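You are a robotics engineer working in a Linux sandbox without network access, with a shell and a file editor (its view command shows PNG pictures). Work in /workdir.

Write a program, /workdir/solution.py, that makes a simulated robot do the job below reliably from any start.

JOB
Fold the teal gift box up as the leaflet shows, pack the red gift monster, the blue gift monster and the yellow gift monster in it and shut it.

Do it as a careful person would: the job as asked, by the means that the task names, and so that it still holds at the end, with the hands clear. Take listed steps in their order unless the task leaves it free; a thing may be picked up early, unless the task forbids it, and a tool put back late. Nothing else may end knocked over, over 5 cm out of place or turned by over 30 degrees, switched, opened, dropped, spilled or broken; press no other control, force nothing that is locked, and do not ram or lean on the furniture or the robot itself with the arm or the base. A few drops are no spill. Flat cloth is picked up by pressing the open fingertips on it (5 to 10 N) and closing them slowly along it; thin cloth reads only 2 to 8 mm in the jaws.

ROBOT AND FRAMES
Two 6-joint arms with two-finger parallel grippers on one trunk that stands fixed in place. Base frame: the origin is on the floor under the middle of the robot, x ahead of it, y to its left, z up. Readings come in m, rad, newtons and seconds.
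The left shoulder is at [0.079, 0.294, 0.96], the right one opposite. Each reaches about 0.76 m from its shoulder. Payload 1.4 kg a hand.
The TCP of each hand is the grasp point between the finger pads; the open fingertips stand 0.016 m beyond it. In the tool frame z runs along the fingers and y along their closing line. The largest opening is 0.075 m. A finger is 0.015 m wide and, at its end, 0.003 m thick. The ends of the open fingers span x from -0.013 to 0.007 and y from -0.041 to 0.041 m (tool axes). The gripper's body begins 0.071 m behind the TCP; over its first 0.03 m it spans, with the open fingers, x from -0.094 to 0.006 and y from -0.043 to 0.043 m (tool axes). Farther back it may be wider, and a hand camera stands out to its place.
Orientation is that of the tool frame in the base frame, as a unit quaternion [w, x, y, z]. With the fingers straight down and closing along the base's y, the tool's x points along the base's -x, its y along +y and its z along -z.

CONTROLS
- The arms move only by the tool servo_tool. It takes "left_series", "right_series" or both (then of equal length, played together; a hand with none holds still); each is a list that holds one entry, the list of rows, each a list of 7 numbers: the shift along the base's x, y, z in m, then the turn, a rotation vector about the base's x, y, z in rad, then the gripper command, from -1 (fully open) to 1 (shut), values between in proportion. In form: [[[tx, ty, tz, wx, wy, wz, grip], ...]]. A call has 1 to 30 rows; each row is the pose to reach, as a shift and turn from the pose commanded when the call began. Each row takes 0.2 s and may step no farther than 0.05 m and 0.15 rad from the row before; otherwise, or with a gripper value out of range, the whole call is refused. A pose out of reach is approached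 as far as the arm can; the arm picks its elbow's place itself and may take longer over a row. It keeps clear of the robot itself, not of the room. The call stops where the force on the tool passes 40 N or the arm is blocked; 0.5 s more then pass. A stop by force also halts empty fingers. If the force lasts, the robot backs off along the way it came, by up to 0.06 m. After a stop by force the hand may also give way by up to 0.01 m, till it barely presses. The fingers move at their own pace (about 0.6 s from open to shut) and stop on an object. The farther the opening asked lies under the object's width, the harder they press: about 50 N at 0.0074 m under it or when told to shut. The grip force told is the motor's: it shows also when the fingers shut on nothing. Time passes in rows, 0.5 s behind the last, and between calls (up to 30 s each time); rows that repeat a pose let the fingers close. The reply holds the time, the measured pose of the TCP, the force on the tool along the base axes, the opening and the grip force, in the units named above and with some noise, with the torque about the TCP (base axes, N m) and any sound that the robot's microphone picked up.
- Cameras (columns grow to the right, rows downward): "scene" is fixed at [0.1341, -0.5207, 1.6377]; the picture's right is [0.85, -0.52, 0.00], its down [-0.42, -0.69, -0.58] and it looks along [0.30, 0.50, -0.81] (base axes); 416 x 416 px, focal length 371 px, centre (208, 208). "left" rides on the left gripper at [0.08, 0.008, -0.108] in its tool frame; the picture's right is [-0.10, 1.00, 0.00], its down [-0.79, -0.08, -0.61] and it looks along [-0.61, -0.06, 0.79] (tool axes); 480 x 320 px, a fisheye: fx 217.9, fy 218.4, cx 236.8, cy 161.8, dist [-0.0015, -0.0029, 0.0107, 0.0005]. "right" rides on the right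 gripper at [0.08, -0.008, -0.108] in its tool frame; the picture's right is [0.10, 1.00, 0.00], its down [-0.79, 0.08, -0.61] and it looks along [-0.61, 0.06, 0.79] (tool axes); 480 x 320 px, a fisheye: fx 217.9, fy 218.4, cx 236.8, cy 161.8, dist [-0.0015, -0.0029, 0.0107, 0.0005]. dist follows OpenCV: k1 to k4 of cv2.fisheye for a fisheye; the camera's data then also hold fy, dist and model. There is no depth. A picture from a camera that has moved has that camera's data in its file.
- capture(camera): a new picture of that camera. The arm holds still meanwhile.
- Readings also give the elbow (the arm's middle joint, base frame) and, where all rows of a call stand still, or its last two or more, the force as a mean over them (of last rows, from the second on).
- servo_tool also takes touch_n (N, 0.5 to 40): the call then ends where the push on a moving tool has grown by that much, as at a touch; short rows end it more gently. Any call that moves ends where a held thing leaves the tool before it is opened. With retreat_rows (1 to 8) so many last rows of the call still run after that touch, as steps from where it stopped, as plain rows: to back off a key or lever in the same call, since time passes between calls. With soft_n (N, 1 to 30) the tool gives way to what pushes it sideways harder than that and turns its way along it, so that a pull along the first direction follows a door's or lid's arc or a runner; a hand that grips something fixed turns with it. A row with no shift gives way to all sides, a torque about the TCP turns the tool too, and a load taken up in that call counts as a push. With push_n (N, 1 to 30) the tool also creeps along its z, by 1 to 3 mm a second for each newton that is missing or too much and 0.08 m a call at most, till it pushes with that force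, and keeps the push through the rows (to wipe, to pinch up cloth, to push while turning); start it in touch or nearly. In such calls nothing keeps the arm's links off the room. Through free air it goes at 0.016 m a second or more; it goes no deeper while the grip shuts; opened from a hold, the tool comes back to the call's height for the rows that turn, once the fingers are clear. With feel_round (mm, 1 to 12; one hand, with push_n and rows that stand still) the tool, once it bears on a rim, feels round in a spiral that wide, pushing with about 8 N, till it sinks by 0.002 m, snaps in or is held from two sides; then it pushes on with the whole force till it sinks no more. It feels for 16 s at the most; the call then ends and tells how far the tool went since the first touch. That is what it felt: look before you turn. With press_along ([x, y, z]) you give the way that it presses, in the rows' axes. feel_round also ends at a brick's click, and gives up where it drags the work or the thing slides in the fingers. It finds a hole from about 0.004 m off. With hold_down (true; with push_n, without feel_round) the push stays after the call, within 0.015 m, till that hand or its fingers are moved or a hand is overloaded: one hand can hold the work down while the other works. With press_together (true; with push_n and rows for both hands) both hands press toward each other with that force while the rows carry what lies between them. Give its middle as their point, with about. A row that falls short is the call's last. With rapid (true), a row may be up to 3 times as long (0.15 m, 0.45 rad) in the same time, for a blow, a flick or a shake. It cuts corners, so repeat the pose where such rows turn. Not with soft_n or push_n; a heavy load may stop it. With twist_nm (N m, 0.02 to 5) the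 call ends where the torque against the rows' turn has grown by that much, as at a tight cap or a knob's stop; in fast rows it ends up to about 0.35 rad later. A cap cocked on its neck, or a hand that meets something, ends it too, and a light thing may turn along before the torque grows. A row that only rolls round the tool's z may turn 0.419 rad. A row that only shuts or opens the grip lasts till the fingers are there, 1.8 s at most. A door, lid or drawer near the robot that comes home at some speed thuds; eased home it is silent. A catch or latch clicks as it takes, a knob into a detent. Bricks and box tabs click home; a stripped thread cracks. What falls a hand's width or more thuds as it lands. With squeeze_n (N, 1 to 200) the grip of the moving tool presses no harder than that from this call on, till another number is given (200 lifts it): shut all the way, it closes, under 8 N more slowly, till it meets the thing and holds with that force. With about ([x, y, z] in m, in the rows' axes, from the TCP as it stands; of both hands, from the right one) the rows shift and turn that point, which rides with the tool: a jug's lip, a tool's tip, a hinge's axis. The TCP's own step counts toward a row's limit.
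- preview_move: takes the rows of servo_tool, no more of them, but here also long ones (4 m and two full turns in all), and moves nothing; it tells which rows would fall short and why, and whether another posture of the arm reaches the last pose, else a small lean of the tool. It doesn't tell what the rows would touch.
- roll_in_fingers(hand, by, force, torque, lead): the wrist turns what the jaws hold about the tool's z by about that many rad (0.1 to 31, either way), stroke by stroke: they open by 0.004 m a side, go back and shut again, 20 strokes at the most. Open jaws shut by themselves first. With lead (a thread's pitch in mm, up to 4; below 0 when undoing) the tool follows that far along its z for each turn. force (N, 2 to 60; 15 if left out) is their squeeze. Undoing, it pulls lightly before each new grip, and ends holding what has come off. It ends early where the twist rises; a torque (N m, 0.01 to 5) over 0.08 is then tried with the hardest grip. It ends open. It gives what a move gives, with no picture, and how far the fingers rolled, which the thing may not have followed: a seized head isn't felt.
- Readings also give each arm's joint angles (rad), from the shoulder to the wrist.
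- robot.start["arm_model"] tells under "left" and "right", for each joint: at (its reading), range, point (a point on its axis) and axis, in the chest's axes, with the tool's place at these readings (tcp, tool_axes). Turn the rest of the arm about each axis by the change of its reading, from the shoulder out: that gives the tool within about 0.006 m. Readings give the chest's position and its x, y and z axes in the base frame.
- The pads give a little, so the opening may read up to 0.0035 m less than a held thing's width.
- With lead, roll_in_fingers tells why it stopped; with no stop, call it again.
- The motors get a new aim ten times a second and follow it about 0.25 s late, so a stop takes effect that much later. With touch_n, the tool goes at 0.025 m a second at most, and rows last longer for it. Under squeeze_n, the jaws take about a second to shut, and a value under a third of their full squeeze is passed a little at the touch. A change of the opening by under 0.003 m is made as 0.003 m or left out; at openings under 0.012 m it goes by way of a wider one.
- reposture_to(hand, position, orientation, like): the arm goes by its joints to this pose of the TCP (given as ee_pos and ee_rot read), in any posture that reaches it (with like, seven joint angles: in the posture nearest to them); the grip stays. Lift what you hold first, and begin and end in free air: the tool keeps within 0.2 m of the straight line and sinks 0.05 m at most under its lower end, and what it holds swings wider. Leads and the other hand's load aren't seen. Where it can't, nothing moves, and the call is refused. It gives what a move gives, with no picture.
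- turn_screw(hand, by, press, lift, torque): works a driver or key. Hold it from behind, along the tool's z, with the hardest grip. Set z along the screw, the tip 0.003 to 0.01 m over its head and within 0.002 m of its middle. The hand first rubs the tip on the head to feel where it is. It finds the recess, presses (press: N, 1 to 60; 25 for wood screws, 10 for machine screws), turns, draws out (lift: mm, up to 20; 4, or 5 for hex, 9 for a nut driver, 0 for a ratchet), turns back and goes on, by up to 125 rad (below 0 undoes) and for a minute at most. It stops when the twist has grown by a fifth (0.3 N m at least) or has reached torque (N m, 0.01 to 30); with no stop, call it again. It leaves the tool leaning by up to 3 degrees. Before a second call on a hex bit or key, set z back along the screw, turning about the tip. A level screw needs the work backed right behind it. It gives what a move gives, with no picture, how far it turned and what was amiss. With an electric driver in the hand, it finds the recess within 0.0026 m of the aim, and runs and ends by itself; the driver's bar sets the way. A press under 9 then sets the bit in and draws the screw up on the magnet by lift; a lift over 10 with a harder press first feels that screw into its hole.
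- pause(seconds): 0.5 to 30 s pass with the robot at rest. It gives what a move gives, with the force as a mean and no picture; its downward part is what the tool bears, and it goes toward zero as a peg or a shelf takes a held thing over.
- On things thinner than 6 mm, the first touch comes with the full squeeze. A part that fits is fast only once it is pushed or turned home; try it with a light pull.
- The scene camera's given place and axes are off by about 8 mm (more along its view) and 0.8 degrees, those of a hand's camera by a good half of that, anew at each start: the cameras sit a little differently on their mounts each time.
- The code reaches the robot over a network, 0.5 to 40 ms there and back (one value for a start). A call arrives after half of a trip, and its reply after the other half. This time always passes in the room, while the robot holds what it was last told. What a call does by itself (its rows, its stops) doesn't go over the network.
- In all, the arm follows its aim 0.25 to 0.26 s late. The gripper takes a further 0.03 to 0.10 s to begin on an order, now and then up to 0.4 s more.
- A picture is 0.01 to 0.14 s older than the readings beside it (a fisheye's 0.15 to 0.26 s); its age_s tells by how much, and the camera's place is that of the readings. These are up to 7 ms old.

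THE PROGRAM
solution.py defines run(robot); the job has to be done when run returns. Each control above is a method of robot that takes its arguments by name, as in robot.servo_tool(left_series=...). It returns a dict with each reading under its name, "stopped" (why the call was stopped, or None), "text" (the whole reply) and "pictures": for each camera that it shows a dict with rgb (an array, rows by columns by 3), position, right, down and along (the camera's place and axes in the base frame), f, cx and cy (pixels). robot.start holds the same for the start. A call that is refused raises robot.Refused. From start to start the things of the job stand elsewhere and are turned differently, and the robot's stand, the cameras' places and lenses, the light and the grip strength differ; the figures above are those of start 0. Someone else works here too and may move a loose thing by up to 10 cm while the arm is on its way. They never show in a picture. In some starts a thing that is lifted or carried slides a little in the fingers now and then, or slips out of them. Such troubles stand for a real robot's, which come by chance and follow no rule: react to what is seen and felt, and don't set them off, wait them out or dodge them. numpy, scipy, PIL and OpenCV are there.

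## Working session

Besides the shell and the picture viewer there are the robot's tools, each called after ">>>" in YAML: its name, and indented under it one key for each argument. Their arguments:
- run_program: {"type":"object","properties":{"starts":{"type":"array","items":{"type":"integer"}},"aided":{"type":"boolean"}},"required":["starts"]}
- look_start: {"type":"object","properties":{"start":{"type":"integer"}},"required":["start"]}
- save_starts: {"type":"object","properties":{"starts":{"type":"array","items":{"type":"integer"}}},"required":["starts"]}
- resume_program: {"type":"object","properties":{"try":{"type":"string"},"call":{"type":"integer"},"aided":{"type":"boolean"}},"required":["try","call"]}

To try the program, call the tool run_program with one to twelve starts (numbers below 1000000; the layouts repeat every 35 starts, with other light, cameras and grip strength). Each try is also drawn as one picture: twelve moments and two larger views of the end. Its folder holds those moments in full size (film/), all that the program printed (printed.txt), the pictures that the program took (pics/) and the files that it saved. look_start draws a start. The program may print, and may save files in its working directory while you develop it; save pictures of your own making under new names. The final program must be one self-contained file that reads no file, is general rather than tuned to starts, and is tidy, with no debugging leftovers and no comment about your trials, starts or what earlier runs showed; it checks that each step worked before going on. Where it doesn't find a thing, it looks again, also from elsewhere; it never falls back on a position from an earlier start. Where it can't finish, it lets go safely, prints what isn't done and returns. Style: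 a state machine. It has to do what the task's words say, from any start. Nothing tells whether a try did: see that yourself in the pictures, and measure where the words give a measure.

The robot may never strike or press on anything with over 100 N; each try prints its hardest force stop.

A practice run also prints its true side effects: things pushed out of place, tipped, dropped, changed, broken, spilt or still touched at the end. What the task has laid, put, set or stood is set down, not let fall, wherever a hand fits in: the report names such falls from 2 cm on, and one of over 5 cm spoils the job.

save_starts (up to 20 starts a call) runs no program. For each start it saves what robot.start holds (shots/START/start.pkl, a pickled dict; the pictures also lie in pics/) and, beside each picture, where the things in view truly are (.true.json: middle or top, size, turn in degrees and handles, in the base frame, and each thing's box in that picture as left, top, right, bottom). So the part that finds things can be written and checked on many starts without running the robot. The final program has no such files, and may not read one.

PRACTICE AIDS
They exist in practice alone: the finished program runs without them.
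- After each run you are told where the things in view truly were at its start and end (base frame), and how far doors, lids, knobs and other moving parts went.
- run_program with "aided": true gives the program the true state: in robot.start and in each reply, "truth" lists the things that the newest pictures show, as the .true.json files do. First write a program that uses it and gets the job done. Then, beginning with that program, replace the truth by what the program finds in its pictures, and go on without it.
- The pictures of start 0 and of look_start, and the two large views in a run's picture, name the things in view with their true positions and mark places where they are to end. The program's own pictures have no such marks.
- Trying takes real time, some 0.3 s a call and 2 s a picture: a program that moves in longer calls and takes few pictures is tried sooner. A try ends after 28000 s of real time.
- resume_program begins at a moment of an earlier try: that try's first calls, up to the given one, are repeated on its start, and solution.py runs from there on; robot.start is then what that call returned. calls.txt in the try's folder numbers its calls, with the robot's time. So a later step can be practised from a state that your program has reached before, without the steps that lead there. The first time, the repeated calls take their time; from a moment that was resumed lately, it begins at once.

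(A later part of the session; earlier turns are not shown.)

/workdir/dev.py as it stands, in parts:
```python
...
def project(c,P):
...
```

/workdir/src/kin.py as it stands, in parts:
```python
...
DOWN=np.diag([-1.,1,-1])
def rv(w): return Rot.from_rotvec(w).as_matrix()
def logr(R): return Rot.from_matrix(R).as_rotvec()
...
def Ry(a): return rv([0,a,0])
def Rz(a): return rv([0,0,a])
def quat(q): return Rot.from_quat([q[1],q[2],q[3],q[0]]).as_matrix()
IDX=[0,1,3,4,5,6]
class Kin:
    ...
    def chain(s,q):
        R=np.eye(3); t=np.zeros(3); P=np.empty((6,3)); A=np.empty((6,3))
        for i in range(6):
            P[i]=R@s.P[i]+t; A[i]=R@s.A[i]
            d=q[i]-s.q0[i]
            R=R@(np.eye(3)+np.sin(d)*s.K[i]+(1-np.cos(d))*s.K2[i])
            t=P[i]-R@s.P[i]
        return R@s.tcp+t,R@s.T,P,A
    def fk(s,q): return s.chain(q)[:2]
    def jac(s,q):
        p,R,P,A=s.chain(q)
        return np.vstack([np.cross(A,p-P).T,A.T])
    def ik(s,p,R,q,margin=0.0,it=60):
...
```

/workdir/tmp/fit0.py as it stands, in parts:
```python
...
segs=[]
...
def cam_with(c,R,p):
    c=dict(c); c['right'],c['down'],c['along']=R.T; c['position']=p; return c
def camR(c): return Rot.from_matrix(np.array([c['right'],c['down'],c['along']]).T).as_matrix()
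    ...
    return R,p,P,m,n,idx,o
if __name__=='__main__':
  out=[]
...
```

```bash
cd /workdir; cat > tmp/cal.py <<'E'
import sys; sys.path[:0]=['/workdir','/workdir/src','/workdir/tmp']
from fit0 import *
F=pickle.load(open('tmp/fits.pkl','rb'))
s,log=pickle.load(open('runs/006_start13/log.pkl','rb'))
# per-segment outline offsets
for sid in range(SID.max()+1):
    r=[];
    for f in F:
        m=SID[f['idx']]==sid
        c=cam_with(f['l']['pic'],f['R'],f['p']); W=f['P'][m]@f['Rb'].T+f['ob']; N=np.c_[NR[f['idx'][m]],np.zeros(m.sum())]@f['Rb'].T
        g=((project(c,W+1e-3*N)-project(c,W))*f['n'][m]).sum(1)
        r+=list((-f['res'][m]/g)[g>0.6])
    if r: print(sid,segs[2*sid][0],segs[2*sid][1],len(r),np.median(r).round(2))
prev={}
mv=None
for l in log:
    if l['kind']=='move': mv=l
    else: l['mv']=mv
pics=[l for l in log if l['kind']=='pic']
for h in ('left','right'):
    K=Kin(s['arm_model'][h],s['chest position'])
    M=[l for l in log if l['kind']=='move' and l['h']==h]
    dq=np.array([l['q']-l['q0'] for l in M]); e=np.array([np.array(l['r'][h+'_joint angles'])[IDX]-l['q'] for l in M])
    for j in range(6):
        m=np.abs(dq[:,j])>0.07
        A=np.c_[np.sign(dq[m,j]),np.ones(m.sum())]; c=np.linalg.lstsq(A,e[m,j],rcond=None)[0]
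        print(j,c,'res',np.std(A@c-e[m,j]).round(4))
    D=[(f,l) for f,l in zip(F,pics) if l['h']==h]
    data=[]
    for f,l in D:
        c=l['pic']; q=np.array(l['r'][h+'_joint angles'])[IDX]
        p,R,P,A=K.chain(q)
        Rc=camR(c)
        # rough gravity torques
        ms=[(1.0,(P[1]+P[2])/2,1),(1.0,(P[2]+P[3])/2,2),(0.5,P[4],3),(0.4,P[5],4),(0.7,P[5]+R[:,2]*0.05,5)]
        tau=np.array([sum(np.cross(x-P[j],[0,0,-9.8*m])@A[j] for m,x,k in ms if k>=j) for j in range(6)])
        tcp=np.array(l['r'][h+'_ee_pos'])
        dR=f['R']@Rc.T; d=f['p']+dR@(tcp-c['position'])-tcp
        data.append(dict(J=K.jac(q),R=R,q=q,tau=tau,y=np.r_[d,logr(dR)],tcp=tcp,sg=np.clip((l['mv']['q']-q)/0.012,-1,1)))
    def design(d,terms):
        cols=[]
        J=d['J']
        if 'off' in terms: cols.append(J)
        if 'mount' in terms: cols.append(np.block([[d['R'],np.zeros((3,3))],[np.zeros((3,3)),d['R']]]))
        if 'sag' in terms: cols.append(J[:,1:5]*d['tau'][1:5]*0.3)
        if 'sgn' in terms: cols.append(J[:,3:5]*np.tanh(d['tau'][3:5]/0.05))
        if 'back' in terms: cols.append(J*d['sg'])
        if 'gain' in terms: cols.append(J*(d['q']-data[0]['q']))
        if 'base' in terms: cols.append(np.r_[np.eye(3),np.zeros((3,3))])
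        return np.hstack(cols)
    w=np.tile([1,1,1,.15,.15,.15],len(data))
    for terms in (['off'],['off','mount'],['off','mount','base'],['off','mount','sag'],['off','mount','back'],['off','mount','sag','back'],['off','mount','sag','back','sgn'],['off','mount','sag','back','base'],['off','mount','sag','back','gain','base']):
        A=np.vstack([design(d,terms) for d in data]); y=np.concatenate([d['y'] for d in data])
        x=np.linalg.solve((A.T*w**2)@A+np.eye(A.shape[1])*(0.0007/0.02)**2,(A.T*w**2)@y)
        r=(y-A@x).reshape(-1,6)
        print(h,terms,(r.std(0)*1e3).round(1)); print('    ',(x*1e3).round(1))
E
python3 tmp/cal.py
```

```text
0 [ 0.    -0.176] [ 0.033 -0.176] 205 0.01
1 [ 0.033 -0.179] [ 0.066 -0.179] 175 -0.11
2 [ 0.066 -0.176] [ 0.083 -0.176] 63 -0.06
3 [ 0.083 -0.176] [ 0.0855 -0.13  ] 306 0.13
4 [ 0.092 -0.129] [ 0.126 -0.129] 282 0.2
5 [ 0.126 -0.129] [ 0.136 -0.109] 100 0.36
6 [ 0.136 -0.109] [ 0.1365 -0.071 ] 230 -0.12
7 [ 0.138 -0.071] [0.138 0.071] 922 -0.02
8 [0.1365 0.071 ] [0.136 0.107] 163 -0.15
9 [0.136 0.107] [0.126 0.127] 33 0.17
10 [0.126 0.127] [0.0925 0.127 ] 53 0.01
11 [0.093 0.132] [0.104 0.142] 25 -0.2
12 [0.104 0.142] [0.115 0.156] 27 0.21
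13 [0.115 0.156] [0.1255 0.175 ] 34 -0.14
14 [0.1255 0.175 ] [0.1255 0.238 ] 77 -0.15
16 [0.079 0.261] [0.068 0.301] 11 0.05
0 [-0.0045  0.0004] res 0.0041
1 [-0.0279  0.0017] res 0.0076
2 [-0.0212  0.0031] res 0.0056
3 [-0.0204  0.0008] res 0.0051
4 [-0.0144 -0.0001] res 0.0027
5 [-0.0154 -0.0003] res 0.0025
left ['off'] [4.3 3.2 1.  8.  8.1 3.6]
     [-16.1 -17.2  19.2   6.3   1.7 -29.9]
left ['off', 'mount'] [0.8 1.7 1.  3.2 3.8 2.9]
     [-11.9   6.7   0.8   5.1   1.6 -11.5   4.4   4.1  -5.7  -2.  -10.   11.3]
left ['off', 'mount', 'base'] [0.6 1.1 0.7 2.4 2.1 2.8]
     [ -0.6  -4.3  29.3  -8.6   2.   -6.3   5.4   3.7  -5.2  -4.4 -12.4   6.1   7.6   1.1   3.7]
left ['off', 'mount', 'sag'] [0.6 1.5 0.7 4.8 3.1 2.8]
     [-12.1  16.3  -4.9   2.6   2.2 -11.6   4.9   3.9  -5.6  -1.1  -8.9  11.4  -2.8   1.1  25.7 -53. ]
left ['off', 'mount', 'back'] [0.5 1.1 0.8 3.5 2.9 2.7]
     [-11.4  10.9  -1.6   4.2   2.1 -11.    4.7   4.   -7.   -1.9 -10.6  10.9  -6.4  -2.3  -0.4  -2.2   0.   -1.7]
left ['off', 'mount', 'sag', 'back'] [0.4 1.  0.5 4.3 2.5 2.8]
     [-11.6  19.4  -0.6   2.    2.4 -11.2   4.9   3.9  -7.1  -1.3 -10.   11.   -2.6  -1.7  14.3 -30.   -6.1  -1.8  -0.3  -1.3  -0.4  -1.6]
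left ['off', 'mount', 'sag', 'back', 'sgn'] [0.4 1.  0.5 4.1 2.5 2.9]
     [-11.6  20.2  -1.2   0.3   2.5 -11.2   5.    3.9  -7.3  -1.3  -9.4  11.   -2.8  -1.1  12.1 -18.4   1.1  -1.6  -6.2  -1.8  -0.3  -1.2  -0.7  -1.7]
left ['off', 'mount', 'sag', 'back', 'base'] [0.3 0.5 0.4 1.7 1.3 2.2]
     [  1.5 -16.7  19.2   3.8   2.9  -5.    5.4   3.5  -6.7  -4.2 -12.3   4.9   3.6  -2.1  19.1  -6.6  -5.5  -1.8  -0.1  -0.5  -1.4  -1.8   7.6   1.9  -1.6]
left ['off', 'mount', 'sag', 'back', 'gain', 'base'] [0.3 0.5 0.4 1.7 1.3 2.5]
     [  2.8 -16.1  13.8   9.    3.   -4.8   5.5   3.5  -6.5  -4.5 -12.    4.6   4.5  -0.7   6.1   0.   -5.2  -2.   -0.3  -0.7  -1.5  -1.7  -4.1   1.8   5.6   0.5   1.6  -0.4   6.8   2.8  -1.6]
0 [-0.0057  0.0014] res 0.0028
1 [-0.0282  0.0021] res 0.0059
2 [-0.0175  0.0053] res 0.0051
3 [-0.0191 -0.0009] res 0.004
4 [-0.0165 -0.    ] res 0.0018
5 [-0.0161  0.001 ] res 0.0029
right ['off'] [3.3 3.  1.  4.4 3.8 3.7]
     [-20.1  22.9 -15.3  10.5 -32.6  30.4]
right ['off', 'mount'] [0.8 1.  0.5 3.1 2.2 3.5]
     [-21.3  11.8  -4.8  12.6 -31.1  14.2  -4.4   1.4   3.2  -1.2  -5.4  14.1]
right ['off', 'mount', 'base'] [0.8 0.9 0.4 2.9 2.1 3.5]
     [-18.6   6.   -1.9  16.3 -30.4  15.5  -4.7   1.3   1.5  -0.6  -5.6  15.4   2.2   0.3  -3.2]
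right ['off', 'mount', 'sag'] [0.8 1.  0.4 3.  2.  3.5]
     [-21.2  14.6  -3.6  10.9 -30.9  14.3  -4.5   1.3   3.5  -0.8  -6.2  14.2  -0.9  -1.4  15.1  10.1]
right ['off', 'mount', 'back'] [0.6 0.6 0.3 2.7 1.6 2.5]
     [-21.9  13.9  -5.9  12.2 -31.7  14.2  -4.4   1.3   2.6  -0.5  -6.3  14.2  -4.2  -1.4  -0.9  -1.4  -1.8  -1.8]
right ['off', 'mount', 'sag', 'back'] [0.7 0.6 0.3 2.6 1.6 2.5]
     [-21.8  10.7  -2.6  11.8 -31.8  14.2  -4.3   1.3   2.9  -0.4  -6.3  14.2   0.9  -2.1   5.    1.3  -4.2  -1.6  -0.9  -1.4  -1.8  -1.8]
right ['off', 'mount', 'sag', 'back', 'sgn'] [0.7 0.6 0.3 2.7 1.6 2.5]
     [-21.9  11.2  -2.8   5.9 -31.8  14.2  -4.3   1.3   2.7  -0.5  -6.1  14.1   0.8  -1.9   3.2   5.9   5.9  -0.7  -4.2  -1.6  -0.9  -1.4  -1.9  -1.8]
right ['off', 'mount', 'sag', 'back', 'base'] [0.7 0.6 0.3 2.4 1.6 2.5]
     [-17.8   0.5   2.   15.6 -30.9  16.1  -4.5   1.4   1.6   0.2  -6.   16.    2.4  -3.4   4.5  -2.   -4.2  -1.5  -0.9  -1.2  -1.8  -1.9   2.3  -0.3  -2.8]
right ['off', 'mount', 'sag', 'back', 'gain', 'base'] [0.6 0.6 0.3 2.4 1.6 2.5]
     [-18.1  -0.8  -5.7  17.3 -30.9  16.2  -4.6   1.4   1.5   0.2  -6.1  16.1   4.4  -2.6   1.9  -1.2  -4.1  -1.5  -1.   -1.2  -1.8  -2.1  -3.8  -3.    3.4   2.   -0.5   0.1   1.6  -1.2  -2.6]
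```

```bash
cd /workdir; cat > tmp/fric.py <<'E'
import sys; sys.path[:0]=['/workdir','/workdir/src','/workdir/tmp']
from dev import *
from kin import *
s,log=pickle.load(open('runs/006_start13/log.pkl','rb'))
for h in ('left','right'):
    K=Kin(s['arm_model'][h],s['chest position'])
    M=[l for l in log if l['kind']=='move' and l['h']==h]
    dq=np.array([l['q']-l['q0'] for l in M]); Q=np.array([np.array(l['r'][h+'_joint angles'])[IDX] for l in M]); e=np.array([l['q'] for l in M])-Q
    T=[];W=[]
    for q,l in zip(Q,M):
        p,R,P,A=K.chain(q)
        ms=[(1.0,(P[1]+P[2])/2,1),(1.0,(P[2]+P[3])/2,2),(0.5,P[4],3),(0.4,P[5],4),(0.7,P[5]+R[:,2]*0.05,5)]
        T.append([sum(np.cross(x-P[j],[0,0,-9.8*m])@A[j] for m,x,k in ms if k>=j) for j in range(6)])
        W.append(np.r_[l['r'][h+'_wrist_force'],l['r'][h+'_wrist_torque']])
    T=np.array(T)
    for j in range(6):
        m=np.abs(dq[:,j])>0.07
        sg=np.sign(dq[m,j])
        A=np.c_[sg,sg*np.abs(T[m,j]),np.ones(m.sum()),T[m,j]]; c=np.linalg.lstsq(A,e[m,j],rcond=None)[0]
        print(h,j,m.sum(),c,'res',np.std(A@c-e[m,j]).round(4),'T',T[:,j].min().round(2),T[:,j].max().round(2))
    for j in (1,2):
        m=np.abs(dq[:,j])>0.07
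        print(np.c_[dq[m,j],Q[m,j],T[m,j],e[m,j]])
    # force model: F = -pinv(J^T) Kp e
    from scipy.optimize import least_squares
    Js=[K.jac(q) for q in Q]
    def res(x,pr=False):
        out=[]
        for J,ee,w in zip(Js,e,W):
            Jw=J.copy(); Jw[3:]*=x[7]
            f=-np.linalg.solve(Jw@Jw.T+x[6]**2*np.eye(6),Jw@(x[:6]*ee)); f[3:]*=x[7]
            out.append((f-w)*[1,1,1,10,10,10])
        return np.concatenate(out)
    o=least_squares(res,[80,80,80,10,10,10,0.05,1]); print(o.x,o.fun.reshape(-1,6).std(0),np.std(W,0))
E
python3 tmp/fric.py
```

```text
left 0 12 [ 0.0045  0.     -0.0004  0.    ] res 0.0041 T 0.0 0.0
left 1 12 [ 0.001   0.0032  0.0035 -0.0008] res 0.0036 T 4.57 12.02
left 2 13 [ 0.0242 -0.0006 -0.0208  0.0032] res 0.0056 T 5.17 5.92
left 3 14 [ 0.0177  0.0046  0.001  -0.0025] res 0.0048 T 0.1 1.34
left 4 12 [ 0.0131 -0.0047  0.0001 -0.0188] res 0.0014 T -0.26 0.32
left 5 13 [  0.0155 -27.9855   0.0004  68.7994] res 0.0025 T -0.0 0.0
[[-0.4216 -0.157   4.5739 -0.0156]
 [ 0.3642  0.166   6.8069  0.018 ]
 [ 0.1442  0.284   7.5097  0.0243]
 [ 0.3623  0.609   9.948   0.0293]
 [-0.4689  0.173   6.7666 -0.0238]
 [ 0.3213  0.412   8.5504  0.0262]
 [ 0.3949  0.773  10.9514  0.0234]
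 [-0.2688  0.572   9.801  -0.0332]
 [ 0.4666  0.948  11.9448  0.0359]
 [-0.2522  0.805  11.0899 -0.0448]
 [-0.4324  0.377   8.4377 -0.0261]
 [-0.0985  0.283   7.5935 -0.034 ]]
[[ 0.1504  1.642   5.2929  0.0214]
 [ 0.8223  2.463   5.8273  0.0227]
 [-0.3293  2.185   5.4806 -0.0245]
 [-0.1688  2.039   5.2612 -0.0262]
 [-0.4918  1.555   5.3587 -0.0237]
 [ 0.5079  2.054   5.3849  0.0137]
 [-0.1369  1.984   5.6725 -0.0234]
 [-0.7041  1.278   5.3495 -0.0168]
 [ 0.3795  1.616   5.4581  0.0146]
 [-0.8519  0.796   5.4289 -0.0377]
 [ 0.4221  1.176   5.3071  0.0234]
 [ 0.5987  1.81    5.4839  0.0126]
 [-0.1751  1.648   5.5051 -0.0177]]
[    7.5112     8.5077    50.9542     1.5794     2.0763     2.6864     0.2806 -2385.1522] [1.7923 1.1869 0.6326 0.5521 0.8634 0.343 ] [2.4531 1.5028 0.7665 0.0374 0.0386 0.0349]
right 0 13 [ 0.0057  0.     -0.0014  0.    ] res 0.0028 T 0.0 0.0
right 1 12 [ 0.0233  0.0009  0.0377 -0.0042] res 0.003 T 7.14 11.44
right 2 14 [ 0.0022  0.0027 -0.027   0.0038] res 0.005 T 5.26 6.11
right 3 13 [ 0.0209 -0.0014 -0.0025  0.0042] res 0.004 T 0.13 1.09
right 4 13 [ 0.0177 -0.0098  0.0003 -0.0015] res 0.0017 T -0.31 0.18
right 5 15 [   0.0146  841.8846   -0.0007 -120.7892] res 0.0027 T -0.0 0.0
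[[-0.1259  0.267   7.421  -0.0179]
 [ 0.4111  0.635  10.5967  0.0252]
 [-0.301   0.403   8.6573 -0.0303]
 [ 0.318   0.641  10.5268  0.0263]
 [-0.2199  0.522   9.7008 -0.0357]
 [ 0.1212  0.552   9.9458  0.0282]
 [-0.2369  0.367   8.3589 -0.0354]
 [ 0.3751  0.672  10.7271  0.0275]
 [-0.5463  0.201   7.1393 -0.0203]
 [ 0.6621  0.824  11.4441  0.023 ]
 [-0.1138  0.752  11.1854 -0.0398]
 [-0.3674  0.346   8.5478 -0.0325]]
[[ 0.1723  1.655   5.3071  0.0083]
 [-0.1991  1.482   5.8415 -0.0178]
 [-0.1598  1.353   5.8137 -0.0269]
 [ 0.6396  1.932   5.514   0.0094]
 [-0.4806  1.491   5.7328 -0.025 ]
 [-0.0724  1.459   5.7423 -0.0253]
 [ 0.5631  1.944   5.4832  0.0186]
 [-0.866   1.117   5.7363 -0.0234]
 [ 0.1312  1.183   6.0458  0.0095]
 [ 0.9879  2.149   5.5401  0.0032]
 [-0.9854  1.187   5.5604 -0.0154]
 [ 0.2004  1.349   5.7089  0.0146]
 [ 0.4262  1.794   5.8299  0.0215]
 [-0.1418  1.689   5.2643 -0.0257]]
[ 8.8458 15.7736 77.9599  6.7235 13.0183 31.2034  0.154   0.0509] [0.7925 1.0116 0.7148 0.3506 0.3933 0.248 ] [2.012  2.1125 0.8983 0.0415 0.043  0.047 ]
```

```bash
cd /workdir; cat > src/arm.py <<'E'
import pickle
TABLE=0.74
class Arm:
    def __init__(s,name,start):
        s.name=name; s.side=1 if name=='left' else -1
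        s.kin=Kin(start['arm_model'][name],start['chest position'])
        s.offset=np.zeros(6); s.read(start)
        s.cmd=(np.array(start[name+'_ee_pos']),quat(start[name+'_ee_rot']))
        s.qc=s.q.copy(); s.goal=s.q.copy(); s.way=np.zeros(6); s.trim=np.zeros(6)
        s.grip=1-2*min(s.opening/0.075,1)
    def read(s,r):
        s.q=np.array(r[s.name+'_joint angles'])[IDX]; s.opening=r[s.name+'_opening']
        s.force=np.array(r[s.name+'_wrist_force'])
    def pose(s,q=None): return s.kin.fk((s.q if q is None else q)+s.offset)
    def aim(s): return s.pose(s.goal)
    def solve(s,p,R,q=None):
        q=(s.goal if q is None else q)
        qq,e=s.kin.ik(np.asarray(p,float),R,q+s.offset)
        return qq-s.offset,e
    def drag(s,q):
        p,R,P,A=s.kin.chain(q)
        r=lambda x:np.hypot(*(x-P[0])[:2])-0.02
        load=9.8*(0.75*r(P[2])+0.75*r(P[3])+0.9*r(P[4])+0.7*r(P[5]+0.05*R[:,2])-0.25*r(P[2])*0)
        return np.array([0.004,0.003*load,0.019,0.019,0.015,0.014])
class Rig:
    def __init__(s,robot):
        s.robot=robot; s.last=robot.start; s.log=[]
        s.L=Arm('left',robot.start); s.R=Arm('right',robot.start)
    def line(s,a,p,R,step=0.03,turn=0.1,n=1,start=None):
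        p0,R0=start or a.aim(); p=np.asarray(p,float); w=logr(R@R0.T)
        n=int(max(n,np.ceil(np.linalg.norm(p-p0)/step),np.ceil(np.linalg.norm(w)/turn)))
        return [(p0+(p-p0)*i/n,rv(w*i/n)@R0) for i in range(1,n+1)]
    def joints(s,a,poses):
        q=a.goal; out=[]
        for p,R in poses:
            q,e=a.solve(p,R,q)
            if e>0.002: print('UNREACHABLE',a.name,p,e)
            out.append(q)
        return out
    def play(s,paths,grips={},hold=2,comp=1.0):
        n=max(len(v) for v in paths.values()); cmds={}
        for a,qs in paths.items():
            qs=list(qs) or [a.goal]; qs+=[qs[-1]]*(n-len(qs)); out=[]
            for q in qs:
                d=q-a.goal; a.way=np.clip(a.way+d/0.003,-1,1); a.trim*=np.exp(-np.abs(d)/0.1); a.goal=q
                out.append(np.clip(q+comp*a.way*a.drag(q)+a.trim,a.kin.lim[:,0]+0.01,a.kin.lim[:,1]-0.01))
            cmds[a]=out
        for a,g in grips.items(): a.grip=g
        return s.send(cmds,hold)
    def send(s,cmds,hold):
        arms=list(cmds); rows={a:[] for a in arms}; prev={a:(a.qc,*a.cmd) for a in arms}
        for i in range(len(cmds[arms[0]])):
            k=1
            while True:
                seg={a:[a.kin.fk(prev[a][0]+(cmds[a][i]-prev[a][0])*j/k) for j in range(1,k+1)] for a in arms}
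                if all(np.linalg.norm(u[0]-v[0])<0.047 and np.linalg.norm(logr(u[1]@v[1].T))<0.143 for a in arms for u,v in zip([prev[a][1:]]+seg[a],seg[a])): break
                k+=1
            for a in arms: rows[a]+=seg[a]; prev[a]=(cmds[a][i],*seg[a][-1])
        for a in arms: rows[a]+=[rows[a][-1]]*hold
        for i in range(0,len(rows[arms[0]]),30):
            args={a.name+'_series':[[[*map(float,np.r_[p-a.cmd[0],logr(R@a.cmd[1].T)]),float(a.grip)] for p,R in rows[a][i:i+30]]] for a in arms}
            r=s.robot.servo_tool(**args); s.last=r
            for a in arms: a.cmd=rows[a][i:i+30][-1]
            s.L.read(r); s.R.read(r)
            odd={k:r[k] for k in r if ' hand ' in k or 'sound' in k or 'heard' in k}
            if r['stopped'] or odd: print('ODD',r['stopped'],odd)
        for a in arms: a.qc=cmds[a][-1]
        s.ncall=getattr(s,'ncall',0)+1
        return r
    def settle(s,*arms,tol=0.0012,tries=2):
        for _ in range(tries):
            todo={}
            for a in arms:
                e=a.goal-a.q; J=a.kin.jac(a.q)[:3]
                if np.linalg.norm(J@e)<tol: continue
                big=(np.abs(e)*np.linalg.norm(J,axis=0)>0.0005)
                way=np.where(big,np.sign(e),a.way)
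                a.trim=np.where(big,np.where(way*a.way>0.5,a.trim+0.8*e,0.3*a.trim),a.trim); a.way=way
                todo[a]=[a.goal]
            if not todo: return
            s.play(todo,hold=2)
    def go(s,a,p,R,grip=None,settle=False,hold=2,**kw):
        s.play({a:s.joints(a,s.line(a,p,R,**kw))},{} if grip is None else {a:grip},hold)
        if settle: s.settle(a)
    def err(s,a):
        p,R=a.pose(); g,G=a.aim(); return (p-g)*1e3
    def cap(s,c):
        r=s.robot.capture(camera=c); s.truth=r.get('truth')
        s.log.append(dict(h=c,pic=r['pictures'][c],r={k:v for k,v in s.last.items() if k!='pictures'},truth=s.truth))
        return r['pictures'][c]
def show(tr):
    o=[]
    for t in tr or []:
        n=t['name'].replace('teal gift box','').strip()
        if n=='': o.append(f"BOX {t['centre']} yaw {t['yaw']} tilt {t['tilt']}")
        elif 'now' in t and abs(t['now'])>0.5: o.append(f"{n}={t['now']}")
    return '; '.join(o)
E
cat > src/exp3.py <<'E'
def run(robot):
    g=Rig(robot); L,R=g.L,g.R
    L.offset=np.array([-11.4,10.9,-1.6,4.2,2.1,-11.])*1e-3
    R.offset=np.array([-21.9,13.9,-5.9,12.2,-31.7,14.2])*1e-3
    o=np.array([0.441,0.059,TABLE]); B=Rz(np.radians(-70))
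    W=lambda x,y,z: o+B@np.array([x,y,z])/1000
    D=B@Rz(np.pi/2)@DOWN   # tool x towards the box's front, tool y towards its left
    def tip(a,pt,Rr,local): return pt-Rr@np.array(local)
    def rep(tag,a,local=(0,0,0.016)):
        p,Rr=a.pose(); t=B.T@(p+Rr@np.array(local)-o)*1e3
        print(tag,a.name,'tip',t.round(1),'err',g.err(a).round(1),'F',a.force,'|',show(g.last.get('truth')))
    Rh=B@Ry(0.45)@B.T@D
    g.go(L,W(-190,0,150),D)
    g.go(R,tip(R,W(40,0,80),Rh,(0,0,0.016)),Rh,1); rep('a',R)
    g.go(R,tip(R,W(40,0,15),Rh,(0,0,0.016)),Rh,1,step=0.015); rep('b',R); g.settle(R); rep('c',R)
    g.cap('scene')
    for z in (5,0,-5,-10,-20,-30):
        g.go(R,tip(R,W(40,0,z),Rh,(0,0,0.016)),Rh,1); rep(f'press {z}',R); print(R.qc-R.q)
    low=(-0.003,0.0395,0.016)
    Rs=B@Ry(-0.8)@B.T@D
    g.go(L,tip(L,W(-150,0,50),Rs,low),Rs); rep('a',L,low)
    g.go(L,tip(L,W(-150,0,10),Rs,low),Rs,step=0.015); rep('a',L,low); g.settle(L); rep('b',L,low)
    for z in (4,0,-4):
        g.go(L,tip(L,W(-150,0,z),Rs,low),Rs); rep(f'down {z}',L,low)
    g.cap('left')
    for x in (-142,-137,-132,-127):
        g.go(L,tip(L,W(x,0,-4),Rs,low),Rs); rep(f'in {x}',L,low)
    g.cap('left')
    for x,z in ((-126,2),(-124,8),(-120,15),(-113,22),(-105,28)):
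        g.go(L,tip(L,W(x,0,z),Rs,low),Rs); rep(f'up {x} {z}',L,low)
    g.cap('left'); g.cap('scene')
    for ang in (60,90,120):
        for x,z in {60:[(-107,30)],90:[(-91,32)],120:[(-75,28)]}[ang]:
            Rs=B@Ry({60:-0.7,90:-0.3,120:-0.6}[ang])@B.T@D
            g.go(L,tip(L,W(x,0,z),Rs,low),Rs,step=0.005); rep(f'fold {x} {z}',L,low)
            g.cap('scene'); print(show(g.truth))
            g.go(L,tip(L,W(-135,0,12),Rs,low),Rs,step=0.008); rep(f'back',L,low)
            robot.pause(seconds=3); g.cap('scene'); print(show(g.truth))
    g.cap('right')
    pickle.dump(g.log,open('log.pkl','wb'))
E
cat src/kin.py src/arm.py src/exp3.py > solution.py
```

```text
(no output)
```

>>> run_program:
  starts: [13]
  aided: true

```text
start 13: the program ran to its end; ended at 63 s after 48 calls; force stops 0; side effects: gift pack is still touched; picture: runs/007_start13/film.png
truly, at the start (base frame, m): teal gift box middle [0.441, 0.059, 0.741], turned -70.0 degrees; gift monster middle [0.573, -0.158, 0.76], turned -166.0 degrees; teal gift box inside top [0.442, 0.059, 0.743], turned -70.0 degrees; gift monster middle [0.593, -0.237, 0.759], turned -166.0 degrees; gift monster middle [0.613, -0.314, 0.76], turned -166.0 degrees; teal gift box inner wall middle [0.296, 0.005, 0.741], turned to -0.0 degrees (shut 90.0, open 0.0); teal gift box wall top middle [0.322, 0.015, 0.741], turned to -0.0 degrees (shut 90.0, open 0.0); teal gift box left front ear middle [0.308, 0.131, 0.741], turned to -0.0 degrees (shut 90.0, open 0.0); teal gift box front wall middle [0.348, 0.025, 0.741], turned to -0.0 degrees (shut 90.0, open 0.0); teal gift box right front ear middle [0.386, -0.082, 0.741], turned to -0.0 degrees (shut 90.0, open 0.0); teal gift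 box left side middle [0.401, 0.165, 0.741], turned to 0.0 degrees (shut 90.0, open 0.0); teal gift box right side middle [0.48, -0.048, 0.741], turned to 0.0 degrees (shut 90.0, open 0.0); gift tray middle [0.593, -0.236, 0.745], turned -166.0 degrees; teal gift box left back ear middle [0.494, 0.199, 0.741], turned to 0.0 degrees (shut 90.0, open 0.0); teal gift box back wall middle [0.533, 0.093, 0.741], turned to -0.0 degrees (shut 90.0, open 0.0); teal gift box right back ear middle [0.572, -0.014, 0.741], turned to 0.0 degrees (shut 90.0, open 0.0)
truly, at the end (base frame, m): teal gift box middle [0.441, 0.062, 0.741], turned -70.0 degrees; gift monster middle [0.573, -0.158, 0.76], turned -166.0 degrees; teal gift box inside top [0.443, 0.063, 0.743], turned -70.0 degrees; gift monster middle [0.593, -0.237, 0.759], turned -166.0 degrees; gift monster middle [0.613, -0.314, 0.76], turned -166.0 degrees; teal gift box left side middle [0.402, 0.169, 0.741], turned to 0.0 degrees (shut 90.0, open 0.0); teal gift box right side middle [0.48, -0.045, 0.742], turned to 0.0 degrees (shut 90.0, open 0.0); teal gift box left front ear middle [0.308, 0.134, 0.742], turned to -0.0 degrees (shut 90.0, open 0.0); teal gift box front wall middle [0.348, 0.028, 0.741], turned to 0.0 degrees (shut 90.0, open 0.0); teal gift box back wall middle [0.534, 0.096, 0.741], turned to 0.0 degrees (shut 90.0, open 0.0); teal gift box left back ear middle [0.494, 0.203, 0.742], turned to 0.1 degrees (shut 90.0, open 0.0); teal gift box right front ear middle [0.387, -0.079, 0.742], turned to -0.0 degrees (shut 90.0, open 0.0); teal gift box right back ear middle [0.572, -0.01, 0.742], turned to 0.0 degrees (shut 90.0, open 0.0); teal gift box wall top middle [0.322, 0.018, 0.742],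 turned to -0.0 degrees (shut 90.0, open 0.0); teal gift box inner wall middle [0.296, 0.009, 0.742], turned to -0.0 degrees (shut 90.0, open 0.0); teal gift box lid middle [0.621, 0.129, 0.742], turned to -0.0 degrees (shut 90.0, open 0.0)
truly, parts that move: teal gift box inner wall turns from 90 (shut) to 0 (open) degrees: -0 at the start, -0 to -0 on the way, -0 at the end; teal gift box wall top turns from 90 (shut) to 0 (open) degrees: -0 at the start, -0 to -0 on the way, -0 at the end; teal gift box left front ear turns from 90 (shut) to 0 (open) degrees: -0 at the start, -0 to -0 on the way, -0 at the end; teal gift box front wall turns from 90 (shut) to 0 (open) degrees: -0 at the start, -0 to -0 on the way, 0 at the end; teal gift box right front ear turns from 90 (shut) to 0 (open) degrees: -0 at the start, -0 to -0 on the way, -0 at the end; teal gift box left side turns from 90 (shut) to 0 (open) degrees: 0 at the start, 0 to 0 on the way, 0 at the end; teal gift box right side turns from 90 (shut) to 0 (open) degrees: 0 at the start, 0 to 0 on the way, 0 at the end; teal gift box left back ear turns from 90 (shut) to 0 (open) degrees: 0 at the start, 0 to 0.1 on the way, 0.1 at the end
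p [-149.9   -0.7    3. ] err [-0.4 -0.3 -1. ] F [-1.9  0.1  1.6] | BOX [0.441, 0.061, 0.741] yaw -70.0 tilt 0
down 0 left tip [-149.2    1.5    1.2] err [ 1.5 -0.2  1.2] F [-1.7  0.7  1.8] | BOX [0.441, 0.061, 0.741] yaw -70.0 tilt 0
down -4 left tip [-149.8    0.2   -3.7] err [ 0.3 -0.2  0.3] F [-0.9  0.2  0.6] | BOX [0.441, 0.061, 0.741] yaw -70.0 tilt 0
in -142 left tip [-145.8    1.6   -3.3] err [0.6 4.2 0.7] F [-1.9  1.3  2.7] | BOX [0.441, 0.061, 0.741] yaw -70.0 tilt 0
in -137 left tip [-143.3    2.3   -3.4] err [0.5 6.7 0.6] F [-2.7  2.8  3.3] | BOX [0.441, 0.061, 0.741] yaw -70.0 tilt 0
in -132 left tip [-142.9    5.8   -3.5] err [ 2.4 11.8  0.3] F [-4.1  5.7  5.6] | BOX [0.441, 0.061, 0.741] yaw -70.0 tilt 0
in -127 left tip [-142.4    6.2   -3.4] err [ 1.6 16.1  0.4] F [-5.4  8.5  8.7] | BOX [0.441, 0.061, 0.741] yaw -70.0 tilt 0
up -126 2 left tip [-142.4    3.4   -2. ] err [-0.9 15.2 -4.7] F [-1.4  5.2  0.9] | BOX [0.441, 0.061, 0.741] yaw -70.0 tilt 0
up -124 8 left tip [-142.     3.2   -1.5] err [ -1.6  16.  -10.6] F [ 0.   5.5 -0.9] | BOX [0.441, 0.061, 0.741] yaw -70.0 tilt 0
up -120 15 left tip [-128.3   -2.4   10. ] err [-3.9  5.9 -5.5] F [-0.9 -0.1 -1.3] | BOX [0.441, 0.061, 0.741] yaw -70.0 tilt 0
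up -113 22 left tip [-120.4   -2.1   17.4] err [-3.7  5.4 -5. ] F [ 0.  -0.1 -1.6] | BOX [0.441, 0.061, 0.741] yaw -70.0 tilt 0
up -105 28 left tip [-109.6    0.5   23.8] err [-0.6  4.  -4.4] F [ 0.4 -0.2 -2.3] | BOX [0.441, 0.061, 0.741] yaw -70.0 tilt 0
fold -107 30 left tip [-110.    -0.5   28. ] err [-1.2  2.7 -2. ] F [ 0.8  0.5 -2.2] | BOX [0.441, 0.061, 0.741] yaw -70.0 tilt 0
BOX [0.441, 0.061, 0.741] yaw -70.0 tilt 0
back left tip [-136.    -2.7    9.3] err [-2.8  0.1 -2.6] F [ 0.2 -0.8  2.1] | BOX [0.441, 0.061, 0.741] yaw -70.0 tilt 0
BOX [0.441, 0.061, 0.741] yaw -70.0 tilt 0
fold -91 32 left tip [-92.8  -1.7  29.4] err [-2.   1.  -2.8] F [-2.9  1.7  0.5] | BOX [0.441, 0.061, 0.741] yaw -70.0 tilt 0
BOX [0.441, 0.061, 0.741] yaw -70.0 tilt 0
back left tip [-135.5   -3.8    9.9] err [-3.6 -0.8 -2.1] F [ 2.8 -1.  -0.3] | BOX [0.441, 0.062, 0.741] yaw -70.0 tilt 0
BOX [0.441, 0.062, 0.741] yaw -70.0 tilt 0
fold -75 28 left tip [-77.5  -1.6  25.9] err [-2.   1.7 -2.3] F [ 2.4 -0.3 -1.5] | BOX [0.441, 0.062, 0.741] yaw -70.0 tilt 0
BOX [0.441, 0.062, 0.741] yaw -70.0 tilt 0
back left tip [-134.2   -3.9   10.5] err [-3.  -2.1 -1.5] F [ 2.9 -1.  -1.4] | BOX [0.441, 0.062, 0.741] yaw -70.0 tilt 0
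BOX [0.441, 0.062, 0.741] yaw -70.0 tilt 0
```

```bash
cd /workdir; cat runs/007*/printed.txt
```

```text
a right tip [42.7 -1.6 73.8] err [-0.4 -3.  -6.2] F [-0.1 -0.8  0.5] | BOX [0.441, 0.059, 0.741] yaw -70.0 tilt 0
b right tip [41.8 -4.3  8.6] err [-3.3 -3.1 -6.4] F [-0.8 -1.1  0.7] | BOX [0.441, 0.059, 0.741] yaw -70.0 tilt 0
c right tip [38.3 13.  24.3] err [11.1  5.7  9.2] F [-1.9 -0.8 -0.8] | BOX [0.441, 0.059, 0.741] yaw -70.0 tilt 0
press 5 right tip [40.  -2.3  0. ] err [-2.  -0.7 -5. ] F [ 4.1 -0.1  6.8] | BOX [0.441, 0.059, 0.741] yaw -70.0 tilt 0
[ 0.0091  0.0319  0.0146 -0.0169 -0.0098 -0.0126]
press 0 right tip [39.3 -2.5 -0.1] err [-2.4 -0.3 -0.2] F [ 3.  -0.1  6.3] | BOX [0.441, 0.059, 0.741] yaw -70.0 tilt 0
[ 0.0091  0.0399  0.0167 -0.0268 -0.0058 -0.0126]
press -5 right tip [39.  -2.1 -0. ] err [-2.2  0.2  4.9] F [ 2.8 -1.5  6.5] | BOX [0.441, 0.059, 0.741] yaw -70.0 tilt 0
[ 0.0091  0.0483  0.0198 -0.0363 -0.0038 -0.0126]
press -10 right tip [38.7 -2.1 -0.3] err [-2.1  0.2  9.5] F [ 4.  -2.5  9.9] | BOX [0.441, 0.059, 0.741] yaw -70.0 tilt 0
[ 0.0141  0.0572  0.0149 -0.0402  0.0132 -0.0126]
press -20 right tip [38.9 -2.9 -1.7] err [-2.8 -0.2 18.1] F [ 2.7 -3.8 10.2] | BOX [0.441, 0.059, 0.741] yaw -70.0 tilt 0
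[ 0.0141  0.0744  0.014  -0.0595  0.0132 -0.0126]
press -30 right tip [38.2 -2.2 -2.4] err [-2.3  0.6 27.4] F [-4.2 -6.1 11.8] | BOX [0.441, 0.06, 0.741] yaw -70.0 tilt 0
[ 0.0161  0.0866  0.0058 -0.0808  0.0232 -0.0126]
a left tip [-150.2   -4.    48.3] err [-3.4 -1.3 -1.8] F [-0.1 -0.1  1.1] | BOX [0.441, 0.06, 0.741] yaw -70.0 tilt 0
a left tip [-150.6   -4.5    6.7] err [-4.  -1.  -3.3] F [ 0.1 -0.2  1.8] | BOX [0.441, 0.061, 0.741] yaw -70.0 tilt 0
b left tip [-149.7   -0.9    9.4] err [-0.5 -0.5 -0.6] F [-0.4  0.7 -2. ] | BOX [0.441, 0.061, 0.741] yaw -70.0 tilt 0
down 4 left tip [-149.9   -0.7    3. ] err [-0.4 -0.3 -1. ] F [-1.9  0.1  1.6] | BOX [0.441, 0.061, 0.741] yaw -70.0 tilt 0
down 0 left tip [-149.2    1.5    1.2] err [ 1.5 -0.2  1.2] F [-1.7  0.7  1.8] | BOX [0.441, 0.061, 0.741] yaw -70.0 tilt 0
down -4 left tip [-149.8    0.2   -3.7] err [ 0.3 -0.2  0.3] F [-0.9  0.2  0.6] | BOX [0.441, 0.061, 0.741] yaw -70.0 tilt 0
in -142 left tip [-145.8    1.6   -3.3] err [0.6 4.2 0.7] F [-1.9  1.3  2.7] | BOX [0.441, 0.061, 0.741] yaw -70.0 tilt 0
in -137 left tip [-143.3    2.3   -3.4] err [0.5 6.7 0.6] F [-2.7  2.8  3.3] | BOX [0.441, 0.061, 0.741] yaw -70.0 tilt 0
in -132 left tip [-142.9    5.8   -3.5] err [ 2.4 11.8  0.3] F [-4.1  5.7  5.6] | BOX [0.441, 0.061, 0.741] yaw -70.0 tilt 0
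in -127 left tip [-142.4    6.2   -3.4] err [ 1.6 16.1  0.4] F [-5.4  8.5  8.7] | BOX [0.441, 0.061, 0.741] yaw -70.0 tilt 0
up -126 2 left tip [-142.4    3.4   -2. ] err [-0.9 15.2 -4.7] F [-1.4  5.2  0.9] | BOX [0.441, 0.061, 0.741] yaw -70.0 tilt 0
up -124 8 left tip [-142.     3.2   -1.5] err [ -1.6  16.  -10.6] F [ 0.   5.5 -0.9] | BOX [0.441, 0.061, 0.741] yaw -70.0 tilt 0
up -120 15 left tip [-128.3   -2.4   10. ] err [-3.9  5.9 -5.5] F [-0.9 -0.1 -1.3] | BOX [0.441, 0.061, 0.741] yaw -70.0 tilt 0
up -113 22 left tip [-120.4   -2.1   17.4] err [-3.7  5.4 -5. ] F [ 0.  -0.1 -1.6] | BOX [0.441, 0.061, 0.741] yaw -70.0 tilt 0
up -105 28 left tip [-109.6    0.5   23.8] err [-0.6  4.  -4.4] F [ 0.4 -0.2 -2.3] | BOX [0.441, 0.061, 0.741] yaw -70.0 tilt 0
fold -107 30 left tip [-110.    -0.5   28. ] err [-1.2  2.7 -2. ] F [ 0.8  0.5 -2.2] | BOX [0.441, 0.061, 0.741] yaw -70.0 tilt 0
BOX [0.441, 0.061, 0.741] yaw -70.0 tilt 0
back left tip [-136.    -2.7    9.3] err [-2.8  0.1 -2.6] F [ 0.2 -0.8  2.1] | BOX [0.441, 0.061, 0.741] yaw -70.0 tilt 0
BOX [0.441, 0.061, 0.741] yaw -70.0 tilt 0
fold -91 32 left tip [-92.8  -1.7  29.4] err [-2.   1.  -2.8] F [-2.9  1.7  0.5] | BOX [0.441, 0.061, 0.741] yaw -70.0 tilt 0
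BOX [0.441, 0.061, 0.741] yaw -70.0 tilt 0
back left tip [-135.5   -3.8    9.9] err [-3.6 -0.8 -2.1] F [ 2.8 -1.  -0.3] | BOX [0.441, 0.062, 0.741] yaw -70.0 tilt 0
BOX [0.441, 0.062, 0.741] yaw -70.0 tilt 0
fold -75 28 left tip [-77.5  -1.6  25.9] err [-2.   1.7 -2.3] F [ 2.4 -0.3 -1.5] | BOX [0.441, 0.062, 0.741] yaw -70.0 tilt 0
BOX [0.441, 0.062, 0.741] yaw -70.0 tilt 0
back left tip [-134.2   -3.9   10.5] err [-3.  -2.1 -1.5] F [ 2.9 -1.  -1.4] | BOX [0.441, 0.062, 0.741] yaw -70.0 tilt 0
BOX [0.441, 0.062, 0.741] yaw -70.0 tilt 0
```

```bash
cd /workdir; cat > sheet.py <<'E'
import sys,pickle,glob,numpy as np,cv2
def sheet(ims,cols=3,scale=1.0,out='/workdir/tmp/a.png',labels=None):
    H=int(320*scale);W=int(480*scale); t=[]
    for i,im in enumerate(ims):
        if im.shape[1]==im.shape[0]:
            k=np.zeros((H,W,3),np.uint8); k[:,:H]=cv2.resize(im,(H,H),interpolation=cv2.INTER_AREA if H<416 else cv2.INTER_CUBIC); im=k
        else: im=cv2.resize(im,(W,H),interpolation=cv2.INTER_AREA if scale<1 else cv2.INTER_CUBIC)
        im=im.copy()
        if labels: cv2.putText(im,str(labels[i]),(3,14),0,0.5,(255,0,255),1,cv2.LINE_AA)
        t.append(im)
    while len(t)%cols: t.append(t[0]*0)
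    cv2.imwrite(out,np.vstack([np.hstack(t[i:i+cols]) for i in range(0,len(t),cols)])[...,::-1])
if __name__=='__main__':
    d=sorted(glob.glob(f'/workdir/runs/{sys.argv[1]}*'))[0]
    log=pickle.load(open(d+'/log.pkl','rb'))
    log=[l for l in log if 'pic' in l]
    sel=eval(f'list(range(len(log)))[{sys.argv[2]}]') if ':' in sys.argv[2] else eval(f'[{sys.argv[2]}]')
    sheet([log[i]['pic']['rgb'] for i in sel],int(sys.argv[3]),float(sys.argv[4]),labels=[f"{i} {log[i].get('tag','')}" for i in sel])
E
python3 sheet.py 007 1,2,3,-1 2 1.7
```

```text
(no output)
```

View /workdir/tmp/a.png

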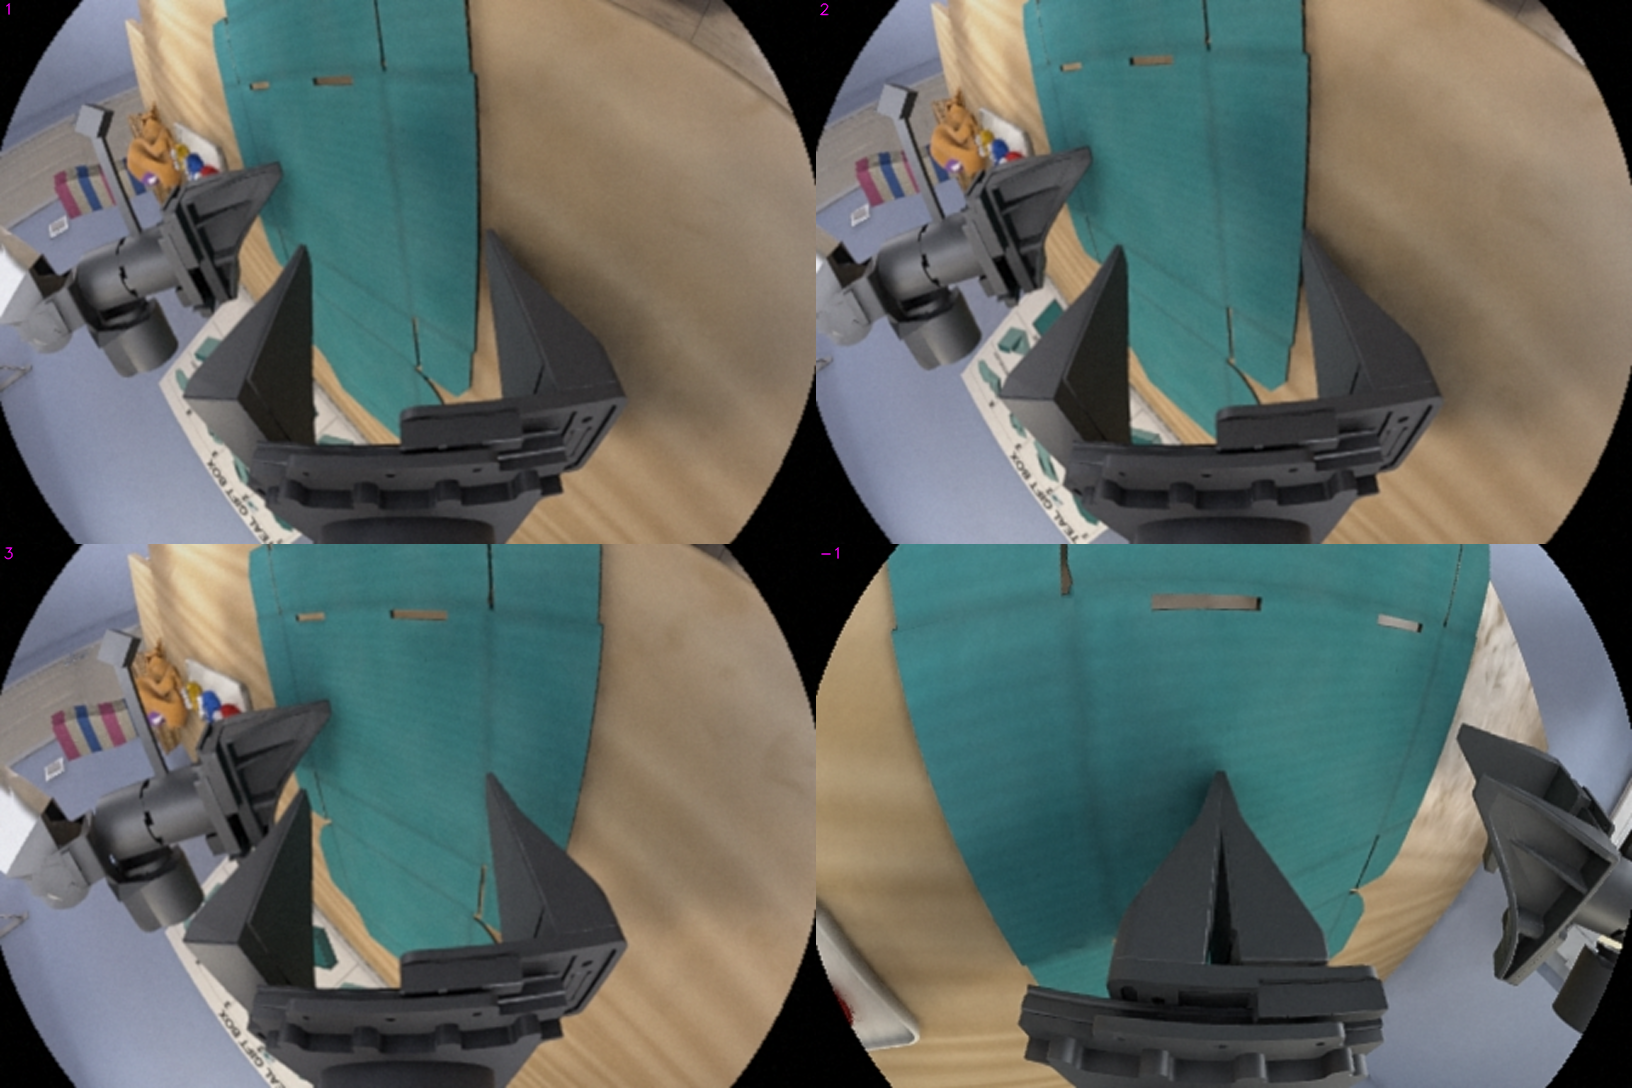

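```bash
cd /workdir; python3 - <<'E'
s=open('src/arm.py').read()
s=s.replace("        s.ncall=","        s.log.append(dict(kind='move',**{a.name:dict(cmds=np.array(cmds[a]),goal=a.goal.copy(),q=a.q.copy(),F=a.force,T=r[a.name+'_wrist_torque'],way=a.way.copy(),push=a.push.copy()) for a in arms}))\n        s.ncall=")
s=s.replace("s.trim=np.zeros(6)\n","s.trim=np.zeros(6); s.push=np.zeros(3)\n",1)
s=s.replace("q+comp*a.way*a.drag(q)+a.trim,","q+comp*a.way*a.drag(q)+a.trim+a.kin.jac(q)[:3].T@a.push/STIFF,")
s=s.replace("TABLE=0.74","TABLE=0.74\nSTIFF=np.array([80,80,80,10,10,10.])")
s+='''
def angle(tr,n):
    for t in tr or []:
        if t['name']=='teal gift box '+n: return t['now']
'''
open('src/arm.py','w').write(s)
E
cat > src/exp3.py <<'E'
def run(robot):
    g=Rig(robot); L,R=g.L,g.R
    L.offset=np.array([-11.4,10.9,-1.6,4.2,2.1,-11.])*1e-3
    R.offset=np.array([-21.9,13.9,-5.9,12.2,-31.7,14.2])*1e-3
    o=np.array([0.441,0.059,TABLE-0.004]); B=Rz(np.radians(-70))
    W=lambda x,y,z: o+B@np.array([x,y,z])/1000
    D=B@Rz(np.pi/2)@DOWN   # tool x towards the box's front, tool y towards its left
    def tip(a,pt,Rr,local): return pt-Rr@np.array(local)
    def rep(tag,a,local=(0,0,0.016)):
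        p,Rr=a.pose(); t=B.T@(p+Rr@np.array(local)-o)*1e3
        print(tag,a.name,'tip',t.round(1),'eq',((a.q-a.goal)*1e3).round(),'F',a.force,'|',show(g.last.get('truth')))
    Rh=B@Ry(0.45)@B.T@D
    g.go(L,W(-190,0,150),D)
    g.go(R,tip(R,W(40,0,80),Rh,(0,0,0.016)),Rh,1); rep('a',R)
    g.go(R,tip(R,W(40,0,20),Rh,(0,0,0.016)),Rh,1,step=0.015); rep('b',R); g.settle(R,tries=1); rep('c',R);g.settle(R,tries=1); rep('c',R)
    g.go(R,tip(R,W(40,0,3),Rh,(0,0,0.016)),Rh,1,step=0.005); rep('d',R)
    for f in (4,8,12,16):
        R.push=np.array([0,0,-f]); g.play({R:[]}); rep(f'press {f}',R)
    low=(-0.003,0.0395,0.016)
    for tilt in (0.35,0.15,0.0):
        Rs=B@Ry(-tilt)@B.T@D
        g.go(L,tip(L,W(-150,0,50),Rs,low),Rs); rep('a',L,low)
        g.go(L,tip(L,W(-150,0,10),Rs,low),Rs,step=0.015); rep('a',L,low); g.settle(L); rep('b',L,low)
        g.go(L,tip(L,W(-148,0,-2),Rs,low),Rs,n=2); rep(f'down',L,low)
        g.go(L,tip(L,W(-128,0,-2),Rs,low),Rs,n=4); rep(f'in',L,low)
        g.cap('left')
        for x,z in ((-128,3),(-127,8),(-125,15),(-120,22)):
            g.go(L,tip(L,W(x,0,z),Rs,low),Rs); rep(f'up {x} {z}',L,low)
        g.cap('left'); print(show(g.truth))
        if (angle(g.truth,'left side') or 0)>3: break
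    Rs=B@Ry(-0.6)@B.T@D
    for x,z in ((-112,22),(-100,28),(-88,30),(-72,28),(-60,20)):
        g.go(L,tip(L,W(x,0,z),Rs,low),Rs,step=0.005); rep(f'fold {x} {z}',L,low)
        g.go(L,tip(L,W(-128,0,8),Rs,low),Rs,step=0.008); rep(f'back',L,low)
        r=robot.pause(seconds=2); print(show(r.get('truth')))
        g.cap('scene'); print(show(g.truth))
    r=robot.pause(seconds=20); print(show(r.get('truth')))
    g.cap('right')
    pickle.dump(g.log,open('log.pkl','wb'))
E
cat src/kin.py src/arm.py src/exp3.py > solution.py
```

```text
(no output)
```

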